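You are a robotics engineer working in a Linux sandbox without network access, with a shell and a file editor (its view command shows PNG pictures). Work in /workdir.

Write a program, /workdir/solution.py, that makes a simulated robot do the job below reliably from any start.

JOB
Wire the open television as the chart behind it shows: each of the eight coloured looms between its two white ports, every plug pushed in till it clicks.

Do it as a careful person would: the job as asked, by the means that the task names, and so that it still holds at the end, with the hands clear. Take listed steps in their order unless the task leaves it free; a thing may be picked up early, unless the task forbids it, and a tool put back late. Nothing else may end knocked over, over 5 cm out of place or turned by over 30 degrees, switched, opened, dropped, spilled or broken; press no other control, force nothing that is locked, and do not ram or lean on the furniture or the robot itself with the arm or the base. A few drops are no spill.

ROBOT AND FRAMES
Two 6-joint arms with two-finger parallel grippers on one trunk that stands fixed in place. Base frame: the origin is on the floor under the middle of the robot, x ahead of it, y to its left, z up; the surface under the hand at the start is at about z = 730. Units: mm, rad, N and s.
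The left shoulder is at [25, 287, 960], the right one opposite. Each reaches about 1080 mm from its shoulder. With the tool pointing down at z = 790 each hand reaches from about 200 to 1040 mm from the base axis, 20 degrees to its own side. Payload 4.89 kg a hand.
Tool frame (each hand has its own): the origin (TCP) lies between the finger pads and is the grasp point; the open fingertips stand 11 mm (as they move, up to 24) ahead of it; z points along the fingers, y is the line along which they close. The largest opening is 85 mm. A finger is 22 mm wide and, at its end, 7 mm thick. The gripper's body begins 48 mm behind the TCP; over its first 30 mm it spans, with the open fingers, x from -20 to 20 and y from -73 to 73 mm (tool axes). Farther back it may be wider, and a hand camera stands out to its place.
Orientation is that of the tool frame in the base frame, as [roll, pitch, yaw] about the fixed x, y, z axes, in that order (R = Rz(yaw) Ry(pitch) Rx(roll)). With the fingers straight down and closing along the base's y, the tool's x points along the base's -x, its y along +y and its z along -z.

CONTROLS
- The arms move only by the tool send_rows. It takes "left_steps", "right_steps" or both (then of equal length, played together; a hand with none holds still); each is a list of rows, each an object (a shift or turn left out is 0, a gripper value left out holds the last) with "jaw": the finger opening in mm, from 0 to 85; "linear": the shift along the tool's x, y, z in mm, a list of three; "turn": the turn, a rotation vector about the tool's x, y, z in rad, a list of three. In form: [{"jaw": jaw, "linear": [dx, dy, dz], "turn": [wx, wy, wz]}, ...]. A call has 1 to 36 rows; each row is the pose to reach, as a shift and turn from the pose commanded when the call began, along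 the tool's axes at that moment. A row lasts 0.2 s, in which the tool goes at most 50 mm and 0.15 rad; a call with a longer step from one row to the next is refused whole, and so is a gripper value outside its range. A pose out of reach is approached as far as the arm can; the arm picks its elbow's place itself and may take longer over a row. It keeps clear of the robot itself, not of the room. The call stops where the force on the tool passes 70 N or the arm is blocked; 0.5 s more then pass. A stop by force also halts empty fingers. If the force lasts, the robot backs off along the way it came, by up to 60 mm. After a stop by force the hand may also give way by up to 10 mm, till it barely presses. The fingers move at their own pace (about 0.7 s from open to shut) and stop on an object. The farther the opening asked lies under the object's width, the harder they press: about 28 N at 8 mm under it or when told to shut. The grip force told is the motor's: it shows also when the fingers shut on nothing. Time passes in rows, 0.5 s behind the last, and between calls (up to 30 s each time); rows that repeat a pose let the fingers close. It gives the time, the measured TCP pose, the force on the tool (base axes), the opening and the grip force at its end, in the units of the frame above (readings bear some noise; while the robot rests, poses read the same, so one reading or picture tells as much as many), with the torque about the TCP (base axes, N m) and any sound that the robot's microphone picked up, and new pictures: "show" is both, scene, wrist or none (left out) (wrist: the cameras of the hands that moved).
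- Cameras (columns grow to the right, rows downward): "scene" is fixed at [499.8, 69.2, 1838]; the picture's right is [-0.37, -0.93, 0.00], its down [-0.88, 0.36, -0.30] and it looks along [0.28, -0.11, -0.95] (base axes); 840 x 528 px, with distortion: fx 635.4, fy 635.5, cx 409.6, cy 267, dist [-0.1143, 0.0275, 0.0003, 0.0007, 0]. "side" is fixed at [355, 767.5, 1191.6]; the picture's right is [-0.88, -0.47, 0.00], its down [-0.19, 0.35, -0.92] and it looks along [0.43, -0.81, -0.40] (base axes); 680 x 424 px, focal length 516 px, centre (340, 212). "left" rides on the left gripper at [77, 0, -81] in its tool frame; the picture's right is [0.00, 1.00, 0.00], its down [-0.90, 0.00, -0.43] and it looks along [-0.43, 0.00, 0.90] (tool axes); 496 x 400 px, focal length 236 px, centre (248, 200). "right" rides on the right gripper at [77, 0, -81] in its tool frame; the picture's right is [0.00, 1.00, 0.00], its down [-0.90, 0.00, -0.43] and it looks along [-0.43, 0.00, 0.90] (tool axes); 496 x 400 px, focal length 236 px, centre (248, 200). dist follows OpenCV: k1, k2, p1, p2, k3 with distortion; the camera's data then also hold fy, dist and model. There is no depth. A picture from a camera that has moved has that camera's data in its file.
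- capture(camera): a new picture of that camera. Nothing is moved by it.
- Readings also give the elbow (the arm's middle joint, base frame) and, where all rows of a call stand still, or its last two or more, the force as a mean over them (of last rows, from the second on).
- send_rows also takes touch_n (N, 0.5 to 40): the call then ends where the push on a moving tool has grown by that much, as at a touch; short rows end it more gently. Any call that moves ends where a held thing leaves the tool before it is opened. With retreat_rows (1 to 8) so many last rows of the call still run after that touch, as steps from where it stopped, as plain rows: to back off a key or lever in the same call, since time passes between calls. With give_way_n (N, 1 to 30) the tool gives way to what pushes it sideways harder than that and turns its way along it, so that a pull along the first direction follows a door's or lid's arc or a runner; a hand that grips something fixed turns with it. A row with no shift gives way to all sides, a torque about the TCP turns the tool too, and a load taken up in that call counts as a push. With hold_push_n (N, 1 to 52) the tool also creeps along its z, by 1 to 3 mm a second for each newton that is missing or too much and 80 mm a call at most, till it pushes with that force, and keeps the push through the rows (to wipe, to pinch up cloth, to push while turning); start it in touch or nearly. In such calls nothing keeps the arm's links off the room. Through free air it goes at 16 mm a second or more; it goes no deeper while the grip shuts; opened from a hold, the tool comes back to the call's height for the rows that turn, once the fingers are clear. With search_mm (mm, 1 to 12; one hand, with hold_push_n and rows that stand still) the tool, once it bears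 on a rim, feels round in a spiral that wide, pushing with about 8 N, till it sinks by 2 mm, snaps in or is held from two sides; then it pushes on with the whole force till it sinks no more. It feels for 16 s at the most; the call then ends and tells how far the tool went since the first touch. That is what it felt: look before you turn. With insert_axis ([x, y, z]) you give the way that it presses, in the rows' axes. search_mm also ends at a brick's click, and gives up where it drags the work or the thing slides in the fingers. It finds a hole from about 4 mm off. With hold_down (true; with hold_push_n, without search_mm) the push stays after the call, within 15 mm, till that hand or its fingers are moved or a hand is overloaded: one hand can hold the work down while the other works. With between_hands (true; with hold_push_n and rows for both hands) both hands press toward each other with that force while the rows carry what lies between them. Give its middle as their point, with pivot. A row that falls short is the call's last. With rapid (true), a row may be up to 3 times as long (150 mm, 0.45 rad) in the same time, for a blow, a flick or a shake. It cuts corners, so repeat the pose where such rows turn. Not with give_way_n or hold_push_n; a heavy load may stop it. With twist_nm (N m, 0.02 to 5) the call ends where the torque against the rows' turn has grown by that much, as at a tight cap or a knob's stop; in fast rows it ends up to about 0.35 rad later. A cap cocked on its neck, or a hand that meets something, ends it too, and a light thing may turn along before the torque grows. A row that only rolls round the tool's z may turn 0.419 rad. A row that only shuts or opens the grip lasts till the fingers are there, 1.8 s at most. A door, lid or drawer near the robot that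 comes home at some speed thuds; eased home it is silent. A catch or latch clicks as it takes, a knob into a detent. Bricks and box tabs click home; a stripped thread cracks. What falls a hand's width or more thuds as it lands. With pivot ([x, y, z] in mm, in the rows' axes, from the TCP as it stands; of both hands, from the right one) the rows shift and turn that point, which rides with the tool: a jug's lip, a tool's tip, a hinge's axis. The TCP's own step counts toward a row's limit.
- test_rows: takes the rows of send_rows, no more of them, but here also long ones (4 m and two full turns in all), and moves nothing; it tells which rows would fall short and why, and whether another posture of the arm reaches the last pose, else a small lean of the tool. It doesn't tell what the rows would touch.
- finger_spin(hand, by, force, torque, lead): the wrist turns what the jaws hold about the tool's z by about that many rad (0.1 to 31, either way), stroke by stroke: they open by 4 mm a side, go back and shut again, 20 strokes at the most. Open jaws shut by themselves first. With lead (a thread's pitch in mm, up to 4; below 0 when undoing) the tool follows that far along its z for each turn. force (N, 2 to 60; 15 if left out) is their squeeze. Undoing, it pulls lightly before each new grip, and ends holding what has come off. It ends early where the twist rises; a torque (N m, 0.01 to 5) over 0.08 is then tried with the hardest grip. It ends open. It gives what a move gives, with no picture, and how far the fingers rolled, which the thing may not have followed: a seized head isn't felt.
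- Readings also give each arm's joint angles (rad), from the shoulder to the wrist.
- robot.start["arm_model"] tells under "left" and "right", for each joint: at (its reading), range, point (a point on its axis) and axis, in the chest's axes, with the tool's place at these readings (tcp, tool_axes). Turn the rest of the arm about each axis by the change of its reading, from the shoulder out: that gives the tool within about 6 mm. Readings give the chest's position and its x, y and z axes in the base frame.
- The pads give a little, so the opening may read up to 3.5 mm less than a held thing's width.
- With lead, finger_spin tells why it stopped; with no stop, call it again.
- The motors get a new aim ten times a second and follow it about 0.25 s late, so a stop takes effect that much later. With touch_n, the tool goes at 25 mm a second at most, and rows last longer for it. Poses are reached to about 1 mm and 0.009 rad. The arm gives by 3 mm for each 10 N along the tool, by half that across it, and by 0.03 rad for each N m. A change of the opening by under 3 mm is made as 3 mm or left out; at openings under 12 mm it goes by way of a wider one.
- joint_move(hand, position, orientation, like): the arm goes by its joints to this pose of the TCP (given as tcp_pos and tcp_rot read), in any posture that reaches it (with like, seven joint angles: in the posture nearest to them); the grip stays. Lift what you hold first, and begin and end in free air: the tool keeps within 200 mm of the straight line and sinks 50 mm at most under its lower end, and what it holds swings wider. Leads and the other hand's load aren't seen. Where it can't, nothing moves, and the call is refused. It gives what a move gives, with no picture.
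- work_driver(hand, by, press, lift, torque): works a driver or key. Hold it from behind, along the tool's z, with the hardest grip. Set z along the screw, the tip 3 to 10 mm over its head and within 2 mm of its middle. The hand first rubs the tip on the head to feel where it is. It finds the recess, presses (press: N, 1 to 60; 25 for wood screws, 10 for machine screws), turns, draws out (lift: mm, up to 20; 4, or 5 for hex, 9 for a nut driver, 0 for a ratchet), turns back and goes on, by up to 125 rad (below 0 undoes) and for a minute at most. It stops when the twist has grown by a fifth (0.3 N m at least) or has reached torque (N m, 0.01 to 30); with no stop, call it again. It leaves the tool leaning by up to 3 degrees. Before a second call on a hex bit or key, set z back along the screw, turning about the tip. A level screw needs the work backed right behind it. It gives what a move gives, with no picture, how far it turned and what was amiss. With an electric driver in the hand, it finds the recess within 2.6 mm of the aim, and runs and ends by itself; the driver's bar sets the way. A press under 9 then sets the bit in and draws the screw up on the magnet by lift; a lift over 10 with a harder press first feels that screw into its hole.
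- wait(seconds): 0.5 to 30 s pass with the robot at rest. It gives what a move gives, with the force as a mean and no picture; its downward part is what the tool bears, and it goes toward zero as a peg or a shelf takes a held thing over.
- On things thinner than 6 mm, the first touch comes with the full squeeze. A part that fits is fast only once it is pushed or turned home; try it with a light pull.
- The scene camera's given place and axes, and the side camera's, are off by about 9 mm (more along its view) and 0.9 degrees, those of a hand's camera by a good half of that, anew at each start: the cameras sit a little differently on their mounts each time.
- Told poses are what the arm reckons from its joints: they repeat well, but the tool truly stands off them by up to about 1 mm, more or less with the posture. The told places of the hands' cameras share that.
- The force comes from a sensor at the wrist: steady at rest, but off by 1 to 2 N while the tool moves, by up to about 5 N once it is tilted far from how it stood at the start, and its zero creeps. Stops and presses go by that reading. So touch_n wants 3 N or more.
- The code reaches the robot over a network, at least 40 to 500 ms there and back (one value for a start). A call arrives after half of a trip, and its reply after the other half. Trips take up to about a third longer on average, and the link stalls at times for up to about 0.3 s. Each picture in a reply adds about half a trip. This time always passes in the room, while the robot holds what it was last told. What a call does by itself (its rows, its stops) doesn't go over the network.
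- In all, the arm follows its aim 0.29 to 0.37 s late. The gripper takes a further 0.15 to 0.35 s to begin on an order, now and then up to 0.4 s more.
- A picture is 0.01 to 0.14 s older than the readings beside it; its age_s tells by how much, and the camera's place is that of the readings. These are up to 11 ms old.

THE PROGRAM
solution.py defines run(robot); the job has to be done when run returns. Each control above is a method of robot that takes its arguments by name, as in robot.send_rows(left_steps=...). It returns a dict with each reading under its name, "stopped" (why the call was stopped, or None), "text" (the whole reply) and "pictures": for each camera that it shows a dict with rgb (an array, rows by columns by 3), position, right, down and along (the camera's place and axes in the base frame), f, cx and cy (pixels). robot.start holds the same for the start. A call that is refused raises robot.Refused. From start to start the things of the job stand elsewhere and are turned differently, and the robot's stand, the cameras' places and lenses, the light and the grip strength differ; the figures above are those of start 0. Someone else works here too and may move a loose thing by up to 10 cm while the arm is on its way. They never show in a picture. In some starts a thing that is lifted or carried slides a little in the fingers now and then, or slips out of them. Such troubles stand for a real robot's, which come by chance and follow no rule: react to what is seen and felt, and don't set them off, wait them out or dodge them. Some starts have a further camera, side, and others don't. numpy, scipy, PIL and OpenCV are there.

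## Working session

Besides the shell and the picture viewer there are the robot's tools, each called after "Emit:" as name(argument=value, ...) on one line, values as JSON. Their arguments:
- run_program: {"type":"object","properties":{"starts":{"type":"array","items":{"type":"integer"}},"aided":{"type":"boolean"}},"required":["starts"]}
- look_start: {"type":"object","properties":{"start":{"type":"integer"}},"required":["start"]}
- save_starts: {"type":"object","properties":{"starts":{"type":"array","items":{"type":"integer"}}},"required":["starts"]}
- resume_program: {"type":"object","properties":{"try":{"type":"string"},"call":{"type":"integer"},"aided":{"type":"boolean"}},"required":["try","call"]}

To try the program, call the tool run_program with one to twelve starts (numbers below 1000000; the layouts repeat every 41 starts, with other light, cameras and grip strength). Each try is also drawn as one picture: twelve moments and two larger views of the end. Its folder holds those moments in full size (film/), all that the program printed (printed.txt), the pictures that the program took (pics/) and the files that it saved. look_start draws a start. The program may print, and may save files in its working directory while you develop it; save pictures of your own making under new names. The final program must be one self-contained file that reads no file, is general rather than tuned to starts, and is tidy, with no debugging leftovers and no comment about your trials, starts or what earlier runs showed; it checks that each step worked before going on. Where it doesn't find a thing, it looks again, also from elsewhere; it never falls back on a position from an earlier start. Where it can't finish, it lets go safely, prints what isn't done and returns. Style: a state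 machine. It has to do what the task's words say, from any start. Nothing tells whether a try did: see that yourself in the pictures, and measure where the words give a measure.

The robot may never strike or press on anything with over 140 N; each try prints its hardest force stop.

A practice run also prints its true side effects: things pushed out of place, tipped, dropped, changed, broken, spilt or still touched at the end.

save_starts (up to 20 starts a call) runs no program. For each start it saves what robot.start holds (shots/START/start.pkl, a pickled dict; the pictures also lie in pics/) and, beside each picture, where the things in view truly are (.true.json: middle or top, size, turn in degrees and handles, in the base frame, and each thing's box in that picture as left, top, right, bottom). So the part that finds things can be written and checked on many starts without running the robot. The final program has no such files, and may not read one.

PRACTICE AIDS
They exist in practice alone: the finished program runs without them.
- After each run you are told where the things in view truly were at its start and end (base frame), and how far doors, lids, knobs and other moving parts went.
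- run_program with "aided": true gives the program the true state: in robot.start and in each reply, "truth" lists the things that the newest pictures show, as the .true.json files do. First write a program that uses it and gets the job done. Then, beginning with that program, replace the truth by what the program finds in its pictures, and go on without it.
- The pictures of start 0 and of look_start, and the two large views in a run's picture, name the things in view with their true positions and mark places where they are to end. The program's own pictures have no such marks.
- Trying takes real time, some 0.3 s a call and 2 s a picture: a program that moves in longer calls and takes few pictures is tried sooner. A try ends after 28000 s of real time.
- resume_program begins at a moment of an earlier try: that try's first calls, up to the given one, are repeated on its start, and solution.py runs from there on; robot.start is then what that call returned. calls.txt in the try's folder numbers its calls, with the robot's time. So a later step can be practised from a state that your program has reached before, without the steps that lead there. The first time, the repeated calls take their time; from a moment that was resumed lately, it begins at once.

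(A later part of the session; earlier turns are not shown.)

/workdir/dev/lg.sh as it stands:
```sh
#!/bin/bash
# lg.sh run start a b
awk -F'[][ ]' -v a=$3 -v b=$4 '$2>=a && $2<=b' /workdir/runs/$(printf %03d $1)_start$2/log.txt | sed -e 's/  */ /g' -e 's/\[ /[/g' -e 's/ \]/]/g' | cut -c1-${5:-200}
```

Emit:
run_program(starts=[44,45,47,49,51,54,58,59,60,61,62,66], aided=true)

```text
start 44: the program ran to its end; ended at 1172 s after 441 calls; force stops 0; side effects: none; picture: runs/026_start44/film.png
truly, at the start (base frame, mm): red loom middle [825.0, 235.0, 732.0]; red plug middle [731.0, 243.0, 735.0], turned 85.0 degrees; red plug middle [919.0, 227.0, 735.0], turned -95.0 degrees; orange loom middle [879.0, -408.0, 732.0]; orange plug middle [788.0, -432.0, 735.0], turned 105.0 degrees; orange plug middle [970.0, -384.0, 735.0], turned -75.0 degrees; pink loom middle [804.0, 333.0, 732.0]; pink plug middle [710.0, 331.0, 735.0], turned 91.0 degrees; pink plug middle [898.0, 335.0, 735.0], turned -89.0 degrees; brown loom middle [748.0, 399.0, 732.0]; brown plug middle [666.0, 378.0, 735.0], turned 104.0 degrees; brown plug middle [830.0, 419.0, 735.0], turned -76.0 degrees; blue loom middle [818.0, -324.0, 732.0]; blue plug middle [724.0, -330.0, 735.0], turned 93.0 degrees; blue plug middle [912.0, -319.0, 735.0], turned -87.0 degrees; green loom middle [782.0, 274.0, 732.0]
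truly, at the end (base frame, mm): red loom middle [905.0, -54.0, 767.0]; red plug middle [891.0, 14.0, 773.0], turned 0.0 degrees; red plug middle [891.0, -134.0, 774.0], turned 180.0 degrees; orange loom middle [865.0, -54.0, 767.0]; orange plug middle [853.0, -134.0, 774.0], turned 180.0 degrees; orange plug middle [849.0, 14.0, 774.0], turned 0.0 degrees; pink loom middle [775.0, -31.0, 767.0]; pink plug middle [693.0, -25.0, 773.0], turned 90.0 degrees; pink plug middle [809.0, 14.0, 773.0], turned 0.0 degrees; brown loom middle [745.0, 123.0, 767.0]; brown plug middle [693.0, 122.0, 774.0], turned 90.0 degrees; brown plug middle [787.0, 85.0, 773.0], turned -90.0 degrees; blue loom middle [767.0, -85.0, 767.0]; blue plug middle [815.0, -134.0, 773.0], turned 180.0 degrees; blue plug middle [693.0, -102.0, 773.0], turned 90.0 degrees; green loom middle [741.0, -67.0, 766.0]
seated 16 sim 1172s real 1566s cpu 79s 149:PLAN>SURVEY(brown) 242:INSERT>ALIGN(pink) 360:INSERT>ALIGN(orange) 368:PLAN>SURVEY(orange) 396:INSERT>ALIGN(blue)

start 45: the program ran to its end; ended at 1050 s after 438 calls; force stops 0; side effects: none; picture: runs/026_start45/film.png
truly, at the start (base frame, mm): red loom middle [849.0, 212.0, 734.0]; red plug middle [758.0, 238.0, 735.0], turned 73.0 degrees; red plug middle [940.0, 190.0, 735.0], turned -102.0 degrees; orange loom middle [887.0, -455.0, 732.0]; orange plug middle [793.0, -459.0, 735.0], turned 93.0 degrees; orange plug middle [982.0, -451.0, 735.0], turned -87.0 degrees; pink loom middle [770.0, 285.0, 732.0]; pink plug middle [676.0, 284.0, 735.0], turned 91.0 degrees; pink plug middle [864.0, 287.0, 735.0], turned -89.0 degrees; brown loom middle [846.0, 339.0, 732.0]; brown plug middle [762.0, 344.0, 735.0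], turned 86.0 degrees; brown plug middle [930.0, 333.0, 735.0], turned -94.0 degrees; blue loom middle [750.0, -315.0, 732.0]; blue plug middle [656.0, -305.0, 735.0], turned 84.0 degrees; blue plug middle [843.0, -325.0, 735.0], turned -96.0 degrees; green loom middle [839.0, 203.0, 732.0]
truly, at the end (base frame, mm): red loom middle [904.0, -54.0, 767.0]; red plug middle [891.0, 14.0, 773.0], turned 0.0 degrees; red plug middle [891.0, -134.0, 774.0], turned 180.0 degrees; orange loom middle [862.0, -55.0, 766.0]; orange plug middle [853.0, -134.0, 773.0], turned 180.0 degrees; orange plug middle [849.0, 14.0, 773.0], turned 0.0 degrees; pink loom middle [775.0, -31.0, 768.0]; pink plug middle [693.0, -25.0, 773.0], turned 90.0 degrees; pink plug middle [809.0, 14.0, 773.0], turned 0.0 degrees; brown loom middle [746.0, 123.0, 769.0]; brown plug middle [693.0, 122.0, 774.0], turned 90.0 degrees; brown plug middle [787.0, 85.0, 773.0], turned -90.0 degrees; blue loom middle [767.0, -85.0, 767.0]; blue plug middle [693.0, -102.0, 773.0], turned 90.0 degrees; blue plug middle [815.0, -134.0, 774.0], turned 179.0 degrees; green loom middle [742.0, -66.0, 765.0]
seated 16 sim 1050s real 1512s cpu 95s 125:PLAN>SURVEY(green) 208:GRASP>SURVEY(brown) 219:shift(brown) 247:INSPECT>SURVEY(yellow)

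start 47: the program ran to its end; ended at 1165 s after 501 calls; force stops 0; side effects: none; picture: runs/026_start47/film.png
truly, at the start (base frame, mm): red loom middle [735.0, 257.0, 732.0]; red plug middle [652.0, 301.0, 735.0], turned 62.0 degrees; red plug middle [819.0, 213.0, 735.0], turned -118.0 degrees; orange loom middle [915.0, -425.0, 732.0]; orange plug middle [833.0, -378.0, 735.0], turned 60.0 degrees; orange plug middle [996.0, -472.0, 735.0], turned -120.0 degrees; pink loom middle [835.0, 328.0, 732.0]; pink plug middle [741.0, 325.0, 735.0], turned 92.0 degrees; pink plug middle [929.0, 332.0, 735.0], turned -88.0 degrees; brown loom middle [834.0, 413.0, 732.0]; brown plug middle [753.0, 388.0, 735.0], turned 108.0 degrees; brown plug middle [914.0, 439.0, 735.0], turned -72.0 degrees; blue loom middle [740.0, -383.0, 732.0]; blue plug middle [663.0, -437.0, 735.0], turned 124.0 degrees; blue plug middle [817.0, -329.0, 735.0], turned -58.0 degrees; green loom middle [830.0, 273.0, 733.0]
truly, at the end (base frame, mm): red loom middle [905.0, -54.0, 766.0]; red plug middle [891.0, 14.0, 773.0], turned 0.0 degrees; red plug middle [891.0, -134.0, 773.0], turned 180.0 degrees; orange loom middle [864.0, -54.0, 767.0]; orange plug middle [853.0, -134.0, 774.0], turned 180.0 degrees; orange plug middle [849.0, 14.0, 774.0], turned 0.0 degrees; pink loom middle [774.0, -31.0, 767.0]; pink plug middle [693.0, -25.0, 773.0], turned 90.0 degrees; pink plug middle [809.0, 14.0, 773.0], turned 0.0 degrees; brown loom middle [761.0, 124.0, 774.0]; brown plug middle [693.0, 122.0, 774.0], turned 91.0 degrees; brown plug middle [784.0, 76.0, 765.0], turned -168.0 degrees; blue loom middle [767.0, -85.0, 766.0]; blue plug middle [815.0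, -134.0, 774.0], turned 180.0 degrees; blue plug middle [693.0, -102.0, 773.0], turned 90.0 degrees; green loom middle [734.0, -73.0, 764.0]
seated 16 sim 1164s real 1703s cpu 96s 159:CARRY>PUT_DOWN(brown) 174:shift(brown) 176:RELEASE>VERIFY(brown) 189:VERIFY>SURVEY(brown) 209:INSERT>ALIGN(brown) 218:INSERT>ALIGN(brown) 225:INSERT>PUT_DOWN(brown) 251:INSERT>ALIGN(brown) 258:INSERT>ALIGN(brown)

start 49: the program ran to its end; ended at 1092 s after 422 calls; force stops 0; side effects: none; picture: runs/026_start49/film.png
truly, at the start (base frame, mm): red loom middle [889.0, 225.0, 732.0]; red plug middle [804.0, 184.0, 735.0], turned 115.0 degrees; red plug middle [974.0, 265.0, 735.0], turned -65.0 degrees; orange loom middle [804.0, -498.0, 732.0]; orange plug middle [721.0, -455.0, 735.0], turned 63.0 degrees; orange plug middle [888.0, -541.0, 735.0], turned -117.0 degrees; pink loom middle [760.0, 346.0, 732.0]; pink plug middle [681.0, 295.0, 735.0], turned 123.0 degrees; pink plug middle [839.0, 397.0, 735.0], turned -57.0 degrees; brown loom middle [703.0, 393.0, 732.0]; brown plug middle [636.0, 341.0, 735.0], turned 128.0 degrees; brown plug middle [770.0, 444.0, 735.0], turned -52.0 degrees; blue loom middle [747.0, -351.0, 732.0]; blue plug middle [661.0, -389.0, 735.0], turned 114.0 degrees; blue plug middle [833.0, -313.0, 735.0], turned -66.0 degrees; green loom middle [868.0, 288.0, 732.0]
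truly, at the end (base frame, mm): red loom middle [904.0, -54.0, 767.0]; red plug middle [891.0, -134.0, 773.0], turned -180.0 degrees; red plug middle [891.0, 14.0, 773.0], turned 0.0 degrees; orange loom middle [864.0, -54.0, 767.0]; orange plug middle [853.0, -134.0, 774.0], turned 180.0 degrees; orange plug middle [849.0, 14.0, 773.0], turned 0.0 degrees; pink loom middle [775.0, -31.0, 767.0]; pink plug middle [809.0, 14.0, 773.0], turned 1.0 degrees; pink plug middle [693.0, -25.0, 773.0], turned 89.0 degrees; brown loom middle [744.0, 123.0, 767.0]; brown plug middle [787.0, 85.0, 773.0], turned -91.0 degrees; brown plug middle [693.0, 122.0, 773.0], turned 90.0 degrees; blue loom middle [767.0, -85.0, 767.0]; blue plug middle [815.0, -134.0, 774.0], turned 180.0 degrees; blue plug middle [693.0, -102.0, 773.0], turned 90.0 degrees; green loom middle [740.0, -69.0, 766.0]
seated 16 sim 1092s real 1522s cpu 75s 272:shift(red)

start 51: the program ran to its end; ended at 1422 s after 596 calls; force stops 0; side effects: none; picture: runs/026_start51/film.png
truly, at the start (base frame, mm): red loom middle [864.0, 196.0, 732.0]; red plug middle [770.0, 192.0, 735.0], turned 92.0 degrees; red plug middle [958.0, 199.0, 735.0], turned -88.0 degrees; orange loom middle [777.0, -356.0, 741.0]; orange plug middle [683.0, -354.0, 735.0], turned 87.0 degrees; orange plug middle [871.0, -364.0, 735.0], turned -93.0 degrees; pink loom middle [763.0, 298.0, 734.0]; pink plug middle [669.0, 305.0, 735.0], turned 84.0 degrees; pink plug middle [857.0, 293.0, 738.0], turned -93.0 degrees; brown loom middle [830.0, 371.0, 732.0]; brown plug middle [749.0, 349.0, 735.0], turned 105.0 degrees; brown plug middle [912.0, 393.0, 735.0], turned -75.0 degrees; blue loom middle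 [828.0, -364.0, 739.0]; blue plug middle [735.0, -347.0, 735.0], turned 82.0 degrees; blue plug middle [921.0, -375.0, 735.0], turned -98.0 degrees; green loom middle [855.0, 295.0, 732.0]
truly, at the end (base frame, mm): red loom middle [904.0, -54.0, 767.0]; red plug middle [891.0, 14.0, 774.0], turned 0.0 degrees; red plug middle [891.0, -134.0, 774.0], turned 180.0 degrees; orange loom middle [859.0, -57.0, 785.0]; orange plug middle [853.0, -134.0, 774.0], turned -179.0 degrees; orange plug middle [849.0, 14.0, 773.0], turned 0.0 degrees; pink loom middle [774.0, -33.0, 766.0]; pink plug middle [809.0, 14.0, 773.0], turned 0.0 degrees; pink plug middle [693.0, -25.0, 773.0], turned 90.0 degrees; brown loom middle [739.0, 105.0, 768.0]; brown plug middle [693.0, 122.0, 773.0], turned 90.0 degrees; brown plug middle [787.0, 85.0, 773.0], turned -90.0 degrees; blue loom middle [773.0, -90.0, 774.0]; blue plug middle [693.0, -102.0, 773.0], turned 91.0 degrees; blue plug middle [815.0, -134.0, 773.0], turned 180.0 degrees; green loom middle [739.0, -69.0, 767.0]
Not done: the yellow loom is not plugged into MAIN.
seated 15 sim 1422s real 2083s cpu 178s 286:shift(brown) 350:INSERT>ALIGN(yellow) 358:INSERT>ALIGN(yellow) 366:INSERT>PUT_DOWN(yellow) 376:INSPECT>SURVEY(yellow) 382:INSPECT>PLAN(yellow) 391:shift(yellow) 403:GRASP>SURVEY(yellow) 409:INSPECT>PLAN(yellow) 420:GRASP>SURVEY(yellow) 431:GRASP>TURN_OVER(yellow) 441:INSPECT>PLAN(yellow) 449:GRASP>TURN_OVER(yellow) 459:INSPECT>PLAN(yellow) 467:GRASP>TURN_OVER(yellow) 482:GRASP>TURN_OVER(yellow) 492:INSPECT>SURVEY(yellow) 498:INSPECT>PLAN(yellow) 507:GRASP>TURN_OVER(yellow) 517:INSPECT>SURVEY(yellow) 523:INSPECT>PLAN(yellow) 531:GRASP>TURN_OVER(yellow)

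start 54: the program ran to its end; ended at 930 s after 409 calls; force stops 0; side effects: none; picture: runs/026_start54/film.png
truly, at the start (base frame, mm): red loom middle [761.0, 222.0, 732.0]; red plug middle [667.0, 223.0, 735.0], turned 89.0 degrees; red plug middle [855.0, 221.0, 735.0], turned -91.0 degrees; orange loom middle [806.0, -438.0, 732.0]; orange plug middle [712.0, -434.0, 735.0], turned 88.0 degrees; orange plug middle [899.0, -442.0, 735.0], turned -92.0 degrees; pink loom middle [753.0, 317.0, 732.0]; pink plug middle [659.0, 319.0, 735.0], turned 88.0 degrees; pink plug middle [847.0, 312.0, 735.0], turned -93.0 degrees; brown loom middle [694.0, 301.0, 733.0]; brown plug middle [609.0, 298.0, 735.0], turned 91.0 degrees; brown plug middle [778.0, 303.0, 737.0], turned -88.0 degrees; blue loom middle [769.0, -321.0, 732.0]; blue plug middle [675.0, -313.0, 735.0], turned 85.0 degrees; blue plug middle [863.0, -328.0, 735.0], turned -95.0 degrees; green loom middle [852.0, 302.0, 732.0]
truly, at the end (base frame, mm): red loom middle [904.0, -54.0, 767.0]; red plug middle [891.0, -134.0, 773.0], turned -179.0 degrees; red plug middle [891.0, 14.0, 774.0], turned 0.0 degrees; orange loom middle [864.0, -54.0, 767.0]; orange plug middle [849.0, 14.0, 774.0], turned 0.0 degrees; orange plug middle [853.0, -134.0, 773.0], turned 180.0 degrees; pink loom middle [774.0, -30.0, 767.0]; pink plug middle [693.0, -25.0, 773.0], turned 89.0 degrees; pink plug middle [809.0, 14.0, 773.0], turned 0.0 degrees; brown loom middle [744.0, 123.0, 767.0]; brown plug middle [787.0, 85.0, 773.0], turned -90.0 degrees; brown plug middle [693.0, 122.0, 773.0], turned 90.0 degrees; blue loom middle [767.0, -85.0, 767.0]; blue plug middle [693.0, -102.0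, 773.0], turned 90.0 degrees; blue plug middle [815.0, -134.0, 774.0], turned 180.0 degrees; green loom middle [741.0, -69.0, 765.0]
seated 16 sim 930s real 1352s cpu 79s 233:INSERT>ALIGN(pink)

start 58: the program ran to its end; ended at 1122 s after 426 calls; force stops 0; side effects: none; picture: runs/026_start58/film.png
truly, at the start (base frame, mm): red loom middle [739.0, 215.0, 732.0]; red plug middle [645.0, 212.0, 735.0], turned 92.0 degrees; red plug middle [833.0, 217.0, 735.0], turned -88.0 degrees; orange loom middle [829.0, -384.0, 734.0]; orange plug middle [747.0, -430.0, 735.0], turned 120.0 degrees; orange plug middle [912.0, -339.0, 735.0], turned -62.0 degrees; pink loom middle [913.0, 340.0, 732.0]; pink plug middle [819.0, 333.0, 735.0], turned 94.0 degrees; pink plug middle [1007.0, 346.0, 735.0], turned -86.0 degrees; brown loom middle [910.0, 398.0, 732.0]; brown plug middle [828.0, 376.0, 735.0], turned 104.0 degrees; brown plug middle [992.0, 418.0, 735.0], turned -76.0 degrees; blue loom middle [891.0, -353.0, 732.0]; blue plug middle [810.0, -305.0, 735.0], turned 59.0 degrees; blue plug middle [972.0, -401.0, 735.0], turned -121.0 degrees; green loom middle [884.0, 253.0, 732.0]
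truly, at the end (base frame, mm): red loom middle [905.0, -54.0, 766.0]; red plug middle [891.0, 14.0, 773.0], turned 0.0 degrees; red plug middle [891.0, -134.0, 773.0], turned 180.0 degrees; orange loom middle [864.0, -54.0, 767.0]; orange plug middle [853.0, -134.0, 774.0], turned 180.0 degrees; orange plug middle [849.0, 14.0, 773.0], turned 0.0 degrees; pink loom middle [775.0, -31.0, 767.0]; pink plug middle [693.0, -25.0, 773.0], turned 90.0 degrees; pink plug middle [809.0, 14.0, 773.0], turned 1.0 degrees; brown loom middle [745.0, 123.0, 767.0]; brown plug middle [787.0, 85.0, 773.0], turned -90.0 degrees; brown plug middle [693.0, 122.0, 773.0], turned 90.0 degrees; blue loom middle [767.0, -85.0, 767.0]; blue plug middle [693.0, -102.0, 773.0], turned 90.0 degrees; blue plug middle [815.0, -134.0, 774.0], turned 180.0 degrees; green loom middle [741.0, -68.0, 765.0]
seated 16 sim 1121s real 1518s cpu 86s 115:shift(purple) 315:INSERT>ALIGN(red)

start 59: the program ran to its end; ended at 973 s after 402 calls; force stops 0; side effects: none; picture: runs/026_start59/film.png
truly, at the start (base frame, mm): red loom middle [830.0, 200.0, 732.0]; red plug middle [737.0, 181.0, 735.0], turned 102.0 degrees; red plug middle [922.0, 219.0, 735.0], turned -78.0 degrees; orange loom middle [861.0, -470.0, 732.0]; orange plug middle [769.0, -450.0, 735.0], turned 78.0 degrees; orange plug middle [953.0, -490.0, 735.0], turned -102.0 degrees; pink loom middle [708.0, 291.0, 732.0]; pink plug middle [626.0, 243.0, 735.0], turned 120.0 degrees; pink plug middle [789.0, 338.0, 735.0], turned -60.0 degrees; brown loom middle [770.0, 385.0, 732.0]; brown plug middle [686.0, 390.0, 735.0], turned 87.0 degrees; brown plug middle [854.0, 381.0, 735.0], turned -93.0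 degrees; blue loom middle [850.0, -354.0, 733.0]; blue plug middle [758.0, -368.0, 735.0], turned 98.0 degrees; blue plug middle [942.0, -336.0, 735.0], turned -77.0 degrees; green loom middle [856.0, 296.0, 732.0]
truly, at the end (base frame, mm): red loom middle [904.0, -53.0, 767.0]; red plug middle [891.0, -134.0, 773.0], turned 179.0 degrees; red plug middle [891.0, 14.0, 773.0], turned 1.0 degrees; orange loom middle [864.0, -54.0, 766.0]; orange plug middle [853.0, -134.0, 774.0], turned 180.0 degrees; orange plug middle [849.0, 14.0, 773.0], turned 0.0 degrees; pink loom middle [774.0, -31.0, 767.0]; pink plug middle [693.0, -25.0, 773.0], turned 90.0 degrees; pink plug middle [809.0, 14.0, 773.0], turned 0.0 degrees; brown loom middle [745.0, 123.0, 767.0]; brown plug middle [787.0, 85.0, 773.0], turned -90.0 degrees; brown plug middle [693.0, 122.0, 773.0], turned 90.0 degrees; blue loom middle [768.0, -109.0, 766.0]; blue plug middle [693.0, -102.0, 773.0], turned 90.0 degrees; blue plug middle [815.0, -134.0, 773.0], turned 180.0 degrees; green loom middle [739.0, -69.0, 766.0]
seated 16 sim 973s real 1396s cpu 74s

start 60: the program ran to its end; ended at 957 s after 404 calls; force stops 0; side effects: none; picture: runs/026_start60/film.png
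truly, at the start (base frame, mm): red loom middle [727.0, 198.0, 732.0]; red plug middle [633.0, 193.0, 735.0], turned 93.0 degrees; red plug middle [821.0, 203.0, 735.0], turned -87.0 degrees; orange loom middle [883.0, -429.0, 732.0]; orange plug middle [796.0, -466.0, 735.0], turned 113.0 degrees; orange plug middle [969.0, -393.0, 735.0], turned -67.0 degrees; pink loom middle [863.0, 276.0, 732.0]; pink plug middle [774.0, 305.0, 735.0], turned 72.0 degrees; pink plug middle [952.0, 246.0, 735.0], turned -108.0 degrees; brown loom middle [729.0, 326.0, 733.0]; brown plug middle [659.0, 279.0, 735.0], turned 124.0 degrees; brown plug middle [799.0, 373.0, 735.0], turned -56.0 degrees; blue loom middle [787.0, -361.0, 732.0]; blue plug middle [694.0, -348.0, 735.0], turned 82.0 degrees; blue plug middle [880.0, -374.0, 735.0], turned -98.0 degrees; green loom middle [745.0, 289.0, 733.0]
truly, at the end (base frame, mm): red loom middle [904.0, -54.0, 767.0]; red plug middle [891.0, -134.0, 773.0], turned 180.0 degrees; red plug middle [891.0, 14.0, 774.0], turned 0.0 degrees; orange loom middle [865.0, -54.0, 766.0]; orange plug middle [853.0, -134.0, 774.0], turned 180.0 degrees; orange plug middle [849.0, 14.0, 773.0], turned 0.0 degrees; pink loom middle [775.0, -31.0, 768.0]; pink plug middle [693.0, -25.0, 773.0], turned 90.0 degrees; pink plug middle [809.0, 14.0, 774.0], turned 0.0 degrees; brown loom middle [741.0, 108.0, 767.0]; brown plug middle [786.0, 85.0, 773.0], turned -89.0 degrees; brown plug middle [693.0, 122.0, 773.0], turned 90.0 degrees; blue loom middle [767.0, -85.0, 767.0]; blue plug middle [693.0, -102.0, 773.0], turned 90.0 degrees; blue plug middle [815.0, -134.0, 773.0], turned 180.0 degrees; green loom middle [740.0, -68.0, 765.0]
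seated 16 sim 957s real 1362s cpu 78s

start 61: the program ran to its end; ended at 987 s after 435 calls; force stops 0; side effects: none; picture: runs/026_start61/film.png
truly, at the start (base frame, mm): red loom middle [749.0, 204.0, 732.0]; red plug middle [656.0, 189.0, 735.0], turned 99.0 degrees; red plug middle [842.0, 218.0, 735.0], turned -81.0 degrees; orange loom middle [729.0, -457.0, 732.0]; orange plug middle [636.0, -464.0, 735.0], turned 94.0 degrees; orange plug middle [823.0, -449.0, 735.0], turned -86.0 degrees; pink loom middle [743.0, 344.0, 732.0]; pink plug middle [649.0, 340.0, 735.0], turned 92.0 degrees; pink plug middle [837.0, 348.0, 735.0], turned -88.0 degrees; brown loom middle [918.0, 363.0, 732.0]; brown plug middle [836.0, 384.0, 735.0], turned 75.0 degrees; brown plug middle [1000.0, 341.0, 735.0], turned -105.0 degrees; blue loom middle [821.0, -328.0, 737.0]; blue plug middle [730.0, -306.0, 735.0], turned 76.0 degrees; blue plug middle [913.0, -350.0, 735.0], turned -104.0 degrees; green loom middle [860.0, 242.0, 732.0]
truly, at the end (base frame, mm): red loom middle [904.0, -55.0, 767.0]; red plug middle [891.0, -134.0, 774.0], turned -180.0 degrees; red plug middle [891.0, 14.0, 774.0], turned 1.0 degrees; orange loom middle [864.0, -54.0, 767.0]; orange plug middle [849.0, 14.0, 774.0], turned 0.0 degrees; orange plug middle [853.0, -134.0, 774.0], turned 180.0 degrees; pink loom middle [775.0, -31.0, 768.0]; pink plug middle [693.0, -25.0, 773.0], turned 90.0 degrees; pink plug middle [809.0, 14.0, 774.0], turned 0.0 degrees; brown loom middle [745.0, 123.0, 767.0]; brown plug middle [693.0, 122.0, 774.0], turned 90.0 degrees; brown plug middle [787.0, 85.0, 773.0], turned -90.0 degrees; blue loom middle [767.0,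 -115.0, 772.0]; blue plug middle [815.0, -134.0, 773.0], turned 180.0 degrees; blue plug middle [693.0, -102.0, 773.0], turned 90.0 degrees; green loom middle [740.0, -68.0, 765.0]
seated 16 sim 987s real 1452s cpu 80s 192:PLAN>SURVEY(brown) 352:INSERT>ALIGN(red) 353:ALIGN>PUT_DOWN(red)

start 62: the program ran to its end; ended at 1301 s after 466 calls; force stops 0; side effects: none; picture: runs/026_start62/film.png
truly, at the start (base frame, mm): red loom middle [789.0, 207.0, 732.0]; red plug middle [699.0, 180.0, 735.0], turned 106.0 degrees; red plug middle [879.0, 233.0, 735.0], turned -74.0 degrees; orange loom middle [758.0, -470.0, 732.0]; orange plug middle [669.0, -499.0, 735.0], turned 108.0 degrees; orange plug middle [847.0, -440.0, 735.0], turned -72.0 degrees; pink loom middle [857.0, 235.0, 733.0]; pink plug middle [785.0, 175.0, 735.0], turned 127.0 degrees; pink plug middle [935.0, 289.0, 735.0], turned -53.0 degrees; brown loom middle [770.0, 392.0, 732.0]; brown plug middle [685.0, 396.0, 735.0], turned 87.0 degrees; brown plug middle [854.0, 387.0, 735.0], turned -93.0 degrees; blue loom middle [844.0, -347.0, 732.0]; blue plug middle [751.0, -334.0, 735.0], turned 82.0 degrees; blue plug middle [938.0, -360.0, 735.0], turned -98.0 degrees; green loom middle [862.0, 304.0, 732.0]
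truly, at the end (base frame, mm): red loom middle [903.0, -54.0, 767.0]; red plug middle [891.0, -134.0, 773.0], turned -177.0 degrees; red plug middle [891.0, 14.0, 773.0], turned 1.0 degrees; orange loom middle [863.0, -54.0, 767.0]; orange plug middle [849.0, 14.0, 774.0], turned 0.0 degrees; orange plug middle [853.0, -134.0, 774.0], turned 180.0 degrees; pink loom middle [775.0, -33.0, 768.0]; pink plug middle [809.0, 14.0, 773.0], turned 0.0 degrees; pink plug middle [693.0, -25.0, 774.0], turned 90.0 degrees; brown loom middle [745.0, 123.0, 767.0]; brown plug middle [693.0, 122.0, 774.0], turned 90.0 degrees; brown plug middle [787.0, 85.0, 773.0], turned -90.0 degrees; blue loom middle [770.0, -114.0, 766.0]; blue plug middle [693.0, -102.0, 773.0], turned 90.0 degrees; blue plug middle [815.0, -134.0, 773.0], turned 180.0 degrees; green loom middle [740.0, -68.0, 766.0]
seated 16 sim 1301s real 1783s cpu 95s 164:INSERT>ALIGN(purple) 171:INSERT>ALIGN(purple) 178:INSERT>PUT_DOWN(purple) 188:INSPECT>PLAN(purple) 196:GRASP>TURN_OVER(purple) 246:PLAN>SURVEY(brown)

start 66: the program ran to its end; ended at 1186 s after 452 calls; force stops 0; side effects: none; picture: runs/026_start66/film.png
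truly, at the start (base frame, mm): red loom middle [870.0, 205.0, 732.0]; red plug middle [776.0, 197.0, 735.0], turned 95.0 degrees; red plug middle [963.0, 213.0, 735.0], turned -85.0 degrees; orange loom middle [760.0, -466.0, 732.0]; orange plug middle [669.0, -445.0, 735.0], turned 77.0 degrees; orange plug middle [852.0, -486.0, 735.0], turned -103.0 degrees; pink loom middle [887.0, 292.0, 732.0]; pink plug middle [793.0, 292.0, 735.0], turned 90.0 degrees; pink plug middle [981.0, 291.0, 735.0], turned -90.0 degrees; brown loom middle [819.0, 398.0, 732.0]; brown plug middle [744.0, 437.0, 735.0], turned 63.0 degrees; brown plug middle [894.0, 359.0, 735.0], turned -117.0 degrees; blue loom middle [843.0, -354.0, 732.0]; blue plug middle [749.0, -363.0, 735.0], turned 93.0 degrees; blue plug middle [937.0, -342.0, 735.0], turned -83.0 degrees; green loom middle [792.0, 254.0, 732.0]
truly, at the end (base frame, mm): red loom middle [905.0, -54.0, 767.0]; red plug middle [891.0, 14.0, 774.0], turned 0.0 degrees; red plug middle [891.0, -134.0, 774.0], turned 180.0 degrees; orange loom middle [863.0, -54.0, 766.0]; orange plug middle [853.0, -134.0, 773.0], turned -180.0 degrees; orange plug middle [849.0, 14.0, 773.0], turned 0.0 degrees; pink loom middle [775.0, -31.0, 767.0]; pink plug middle [693.0, -25.0, 773.0], turned 90.0 degrees; pink plug middle [809.0, 14.0, 773.0], turned 0.0 degrees; brown loom middle [745.0, 123.0, 767.0]; brown plug middle [787.0, 85.0, 773.0], turned -91.0 degrees; brown plug middle [693.0, 122.0, 774.0], turned 90.0 degrees; blue loom middle [767.0, -85.0, 766.0]; blue plug middle [815.0, -134.0, 773.0], turned 180.0 degrees; blue plug middle [693.0, -102.0, 773.0], turned 90.0 degrees; green loom middle [741.0, -68.0, 766.0]
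seated 16 sim 1186s real 1603s cpu 92s 90:shift(purple) 132:shift(purple) 181:PLAN>SURVEY(brown) 342:INSERT>ALIGN(red)
```

```bash
cd /workdir/dev; ./lg.sh 26 47 140 275 165 | grep -v "plugs\|held 0.5\|view\|touch6\|touch4 \|touch40\|touch20" | grep -v -E "\] (PLAN|INSPECT|SURVEY|GRASP|CARRY|ALIGN|RELEASE) [0-9]"; grep " out " ../runs/026_start47/log.txt | tail -16 | awk '{printf "%s %s %s | ", $4,$5,$NF}'
```

```text
[141 328s] l 2 [-14.5 150.1 794.1] [-0.1 0.1 0.1] F [-0.4 0.1 -0.2] jaw 16.8 
[141 328s] INSERT 4 
[142 334s] l 28 touch22 [-5.4 149.5 793.7] [-0.1 -0.7 0.1] F [-4. -0.1 0.3] jaw 16.8 snap the force on the tool changed by as much as was as
[143 335s] l 4 [-4.8 150.1 793.8] [-0.1 -0.3 0.4] F [-0.2 0.3 -0.2] jaw 22.8 
[144 337s] l 3 [-4.8 149.9 839.1] [-0.1 -0.3 0.2] F [-0.1 -0.2 -0.5] jaw 22.8 
[150 344s] plan brown l cord [-58. 101.5 762.][-134.3 0. 0.] tool[-134. -0. 0.] jaw13 b0.00 gc1.0 -> [-23. 102. -100.] lay-134 c8.2
[154 350s] plan brown l cord [-43.6 125.5 762.][-129.2 0. 0.] tool[-129. -0. 0.] jaw13 b0.00 gc1.4 -> [13. 19. -129.] lay-129 c7.4
[155 354s] l 2 [-44.1 125.5 824.5] [-128.9 0.2 0.1] F [-0.5 -0. -0.2] jaw 13.2 
[158 360s] l 4 [-43.5 125.8 785.1] [-129.4 0.2 0.1] F [-0.5 0.3 0.] jaw 1.2 
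[159 362s] l 10 touch9 [-38.2 120.2 806.3] [-129.3 0.1 0.] F [2.2 3.6 -3.2] jaw 1.2 the force on the tool changed by as much as was as
[159 362s] !! 159:CARRY>PUT_DOWN(brown)
[159 362s] PUT_DOWN 5 
[160 365s] l 3 touch15 [-37.5 161. 815.1] [-129.6 0.4 0.3] F [3.6 -4.5 -6.6] jaw 1.2 the force on the tool changed by as much as was as
[161 367s] l 2 touch8 [-38.6 171.4 791.2] [-129.4 -0. 0.4] F [1.3 -3.3 0.3] jaw 1.2 
[162 369s] l 4 [-39.2 172.2 790.] [-128.9 -0.1 -0.1] F [0. 0. 0.3] jaw 12.0 
[163 370s] l 2 [-39.6 168.3 823.9] [-129.3 0.7 -0.5] F [6.3 -11.4 -23.4] jaw 13.9 
[164 374s] l 18 [0.2 3.6 900.4] [0.2 0.5 0.5] F [0.1 0.6 -0.2] jaw 85.2 pop 
[165 374s] plan brown l cord [-59.3 155.5 762.][-127.3 0. 0.] tool[-127. -0. 0.] jaw13 b0.00 gc1.0 -> [-31. 102. -93.] lay-127 c9.7
[169 383s] plan brown l cord [-37. 173.5 762.][-160. 0. 0.] tool[-160. -0. 0.] jaw13 b0.00 gc1.6 -> [-55. 144. -160.] lay-160 c8.9
[170 387s] l 7 [-36.8 173.7 824.8] [-160. -0.2 -0.2] F [-0.2 0.1 -0.2] jaw 13.2 
[173 392s] l 4 [-37.6 173.2 785.2] [-160.4 0.2 -0.] F [-0. 0.2 -0.1] jaw 1.2 
[174 397s] l 7 touch9 [-55.9 143.3 786.5] [-160.4 0.2 -0.] F [0.2 0.2 0.] jaw 1.2 
[174 397s] !! 174:shift(brown)
[175 399s] l 4 [-55.9 143.3 786.5] [-160.4 0.2 -0.] F [0.1 0.4 0.2] jaw 12.5 
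[176 400s] l 3 [-55.9 142.5 831.6] [-160.4 0.2 -0.] F [0.3 0. -0.3] jaw 12.5 
[176 400s] !! 176:RELEASE>VERIFY(brown)
[176 400s] VERIFY 5 
[189 418s] out green SPK L -0.18
[189 418s] out green MAIN 0.04
[189 418s] out purple KEYS 0.13
[189 418s] out purple MAIN -0.11
[189 418s] out brown POWER -0.72
[189 418s] !! 189:VERIFY>SURVEY(brown)
[191 420s] plan brown l plug [-64. 64.7 765.][-71.3 -0. 0.] tool[-71. 0. 0.] jaw30 b0.47 gc0.5 -> SWITCH lay-71 c0.5
[196 430s] measured ('[-64. 64.3 763.3][-66.6 0.8 1.1]', 1.35, 'TRUE d[-0.5 -1. 4.7] yaw-68.0 tilt65')
[196 430s] plan brown l plug [-64. 64.3 763.3][-66.6 0.8 0.] tool[-67. -1. 0.] jaw30 b0.31 gc1.4 -> SWITCH lay-67 c1.4
[197 436s] l 2 [-67.4 71.9 827.8] [-66.6 -0.8 0.4] F [-0. 0.6 -0.5] jaw 30.5 
[200 441s] l 4 [-67.4 71.7 788.6] [-66.6 -0.7 -0.1] F [1.3 -0.4 0.5] jaw 17.3 
[201 441s] held 3 [0.86 -0.07 -0.92 0.51 -0.66 0.12] 0.33 TRUE d[-0.6 -0.2 5.6] yaw-67.0 tilt66
[202 450s] l 35 touch9 [-71.3 186.8 813.4] [-179.8 -0. -0.2] F [-0.1 0.1 -0.5] jaw 16.8 
[203 450s] held 3 [1.29 0.02 -1.52 0. -0.37 -0.01] 0.3 TRUE d[-0.6 -0.7 6.3] yaw180.0 tilt67
[203 450s] register [0.11 -0.86 -0.18 -0.11 -0.08 0.07] 68 0.91
[205 453s] l 2 [-73.8 186.7 798.8] [-180.3 1.1 0.] F [0.2 0.4 -0.2] jaw 16.8 
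[205 453s] INSERT 5 
[206 457s] l 28 touch22 [-77.4 186.7 799.1] [-180.3 -0. 0.1] F [3.7 1. 0.2] jaw 16.8 the force on the tool changed by as much as was as
[207 465s] l 3 hold_22 searc2.5 [-77.2 186.8 798.6] [-179.8 1.1 -0.] F [1.8 -0.6 -1.8] jaw 16.8 it sank and bears again, or is held from two sides ouch: [0.0, 0.1, -
[209 468s] !! 209:INSERT>ALIGN(brown)
[210 468s] held 3 [1.07 0.08 -1.31 0.07 -0.72 0.07] 0.26 TRUE d[-0.2 -1.1 5.7] yaw180.0 tilt67
[210 468s] register [0.13 -0.73 -0.09 -0.07 -0.08 0.06] 67 0.94
[212 470s] l 2 [-75. 185.6 798.7] [-179.8 0.6 -0.3] F [-0.1 0.3 0.6] jaw 16.8 
[212 470s] INSERT 5 
[213 474s] l 25 touch26 [-77.9 186.3 799.3] [-179.9 -1.1 -0.] F [1.5 -0.9 0.] jaw 16.8 the force on the tool changed by as much as was as
[214 492s] l 3 hold_26 searc4 [-77.9 186. 799.2] [-180. -0.2 -0.9] F [7.1 14.6 5.1] jaw 16.8 uch: [0.2, -0.3, -0.3]
[218 497s] !! 218:INSERT>ALIGN(brown)
[219 497s] held 3 [0.37 -0.17 -0.75 -0.01 -0.05 -0.1] 0.27 TRUE d[-1.2 -2.4 4.6] yaw179.0 tilt67
[219 497s] register [0.06 -0.59 -0.05 -0.12 -0.07 0.1] 68 0.91
[221 500s] l 2 [-74. 183.9 798.4] [-180.3 0.9 -0.3] F [0.2 0.6 -0.4] jaw 17.3 
[221 500s] INSERT 5 
[222 503s] l 23 touch34 [-76.5 185.8 800.3] [-179.5 -1.4 -0.2] F [0.8 -0.4 0.] jaw 17.3 the force on the tool changed by as much as was as
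[223 514s] l 3 hold_34 searc4 [-79.8 186.9 800.8] [-178.7 -2.2 0.3] F [0.9 -0.2 -0.4] jaw 16.8 it sank and bears again, or is held from two sides ouch: [-3.1, 1.1, 0
[225 517s] !! 225:INSERT>PUT_DOWN(brown)
[225 517s] PUT_DOWN 5 
[226 520s] l 3 touch15 [-48.3 140.2 822.7] [-179.8 1. -0.2] F [-0. 0.8 -0.4] jaw 16.8 
[227 522s] l 2 touch8 [-47.1 141.6 791.5] [-179.6 0.7 -0.5] F [-0.1 0.8 0.] jaw 16.8 
[228 524s] l 4 [-47.2 141.6 791.1] [-179.6 0.7 -0.5] F [-0.1 0.5 0.] jaw 23.3 
[229 525s] l 2 [-46.8 140.6 836.6] [-179.6 0.6 -0.5] F [0.2 0.3 -0.8] jaw 22.8 
[232 531s] plan brown l plug [-68.9 155.7 765.][-128.6 0. 0.] tool[51. 19. 0.] jaw30 b0.52 gc0.6 -> SWITCH lay-129 c0.9
[236 536s] measured ('[-69.2 151.5 769.5][-129.9 4.3 33.9]', 1.72, 'TRUE d[-0.4 -0.3 -0.5] yaw227.0 tilt86')
[236 536s] plan brown l plug [-69.2 151.5 769.5][-129.9 4.3 0.] tool[-130. -4. 29.] jaw25 b0.39 gc3.2 -> SWITCH lay-130 c3.2
[237 547s] l 36 [-80.9 180.6 826.8] [-110.9 -3.7 25.5] F [0. -1. 0.1] jaw 24.7 
[238 549s] l 6 [-86.8 177.7 826.2] [-129.9 -4. 28.8] F [0.4 -1. -0.1] jaw 24.7 
[241 554s] l 4 [-72.8 164.4 790.7] [-130.3 -3.9 28.7] F [0.1 -0.9 0.1] jaw 17.3 
[242 554s] held 3 [0.47 0.21 -1.16 5.05 -0.98 0.05] 0.63 TRUE d[-0.9 0.6 0.3] yaw227.0 tilt86
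[243 560s] l 24 touch9 [-70.7 187.5 811.2] [-179.1 0.3 -0.9] F [0.3 0.3 0.1] jaw 17.3 
[244 560s] held 3 [-0.51 0.2 0.54 3.22 1.29 -0.36] 0.42 TRUE d[-1.7 -0.2 -1.1] yaw181.0 tilt90
[244 560s] register [0.11 -0.74 -0.19 -0.03 -0.08 0.01] 64 0.91
[246 563s] l 2 [-74.5 186.5 797.2] [-178. 0.5 -1.4] F [0.9 0.5 -0.2] jaw 17.3 
[246 563s] INSERT 5 
[247 567s] l 27 touch22 [-76.5 186.7 797.7] [-177.9 -0.6 -1.2] F [3.7 1.6 -1.1] jaw 17.3 the force on the tool changed by as much as was as
[248 584s] l 3 hold_22 searc2.5 [-78.3 188.4 799.6] [-178. 1. 2.1] F [7.9 -0.1 2.9] jaw 17.3 ouch: [-2.4, 1.5, 2.2]
[251 588s] !! 251:INSERT>ALIGN(brown)
[252 588s] held 3 [1.12 0.44 -1.05 -2.78 15.94 0.37] 0.24 TRUE d[0.6 0.2 -0.2] yaw182.0 tilt83
[252 588s] register [0.3 -0.63 -0.21 -0.01 -0.1 0.06] 70 0.9
[254 591s] l 2 [-74.1 186.4 796.8] [-178.4 1.2 -1.1] F [-0.4 0.1 -0.1] jaw 16.8 
[254 591s] INSERT 5 
[255 596s] l 26 touch26 [-80.9 186.6 799.1] [-178.4 0. -0.8] F [3.2 1.5 -1.7] jaw 16.8 the force on the tool changed by as much as was as
[256 603s] l 3 hold_26 searc4 [-81.2 186.4 799.] [-178.7 0.4 -1.4] F [0.6 0.9 -1.] jaw 16.8 it sank and bears again, or is held from two sides uch: [-0.4, -0.1, 0.0]
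[258 606s] !! 258:INSERT>ALIGN(brown)
[259 606s] held 3 [-0.05 -0.24 2. 0.63 20.71 0.25] 0.2 TRUE d[-0.2 -1. -3.3] yaw182.0 tilt85
[259 606s] register [0.23 -0.73 -0.32 -0.03 -0.1 0.04] 67 0.93
[261 609s] l 2 [-75. 186.2 796.6] [-178.7 1.9 -1.3] F [0.1 0.3 -0.2] jaw 16.8 
[261 609s] INSERT 5 
[262 614s] l 23 touch34 [-85.7 186.3 798.9] [-178.4 0.3 -0.9] F [-0.9 0.3 -2.4] jaw 17.3 snap the force on the tool changed by as much as was as
[263 616s] l 4 [-85.4 186.3 799.1] [-178.4 0.3 -0.9] F [0.2 0.4 -0.2] jaw 22.8 
[264 617s] l 3 [-85.8 184.9 844.2] [-178.4 0.3 -0.9] F [-0.1 0.2 -0.5] jaw 22.8 
[267 623s] plan yellow r plug [32.3 -456.8 735.][167. 0. 0.] tool[-11. 19. -6.] jaw26 b0.41 gc1.3 -> SPK R lay-148 c1.5
[272 634s] measured ('[32.3 -457.8 734.8][167.1 1. -2.2]', 1.78, '')
[272 634s] plan yellow r plug [32.3 -457.8 734.8][167.1 1. 0.] tool[-11. 20. -6.] jaw26 b0.39 gc1.9 -> SPK R lay-148 c2.0
[273 638s] r 7 [37. -452.4 797.8] [-11. 19.7 -6.1] F [-0.2 -0.8 0.5] jaw 25.2 
green SPK -0.43 | green MAIN -0.34 | purple KEYS 0.24 | purple MAIN -0.42 | brown SWITCH -0.1 | brown POWER -0.74 | yellow SPK 0.15 | yellow MAIN 0.49 | pink LIGHT -0.61 | pink POWER -0.69 | red POWER 0.13 | red MAIN 0.18 | orange POWER -0.53 | orange MAIN -0.29 | blue PANEL -0.08 | blue MAIN -0.1 | 
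```

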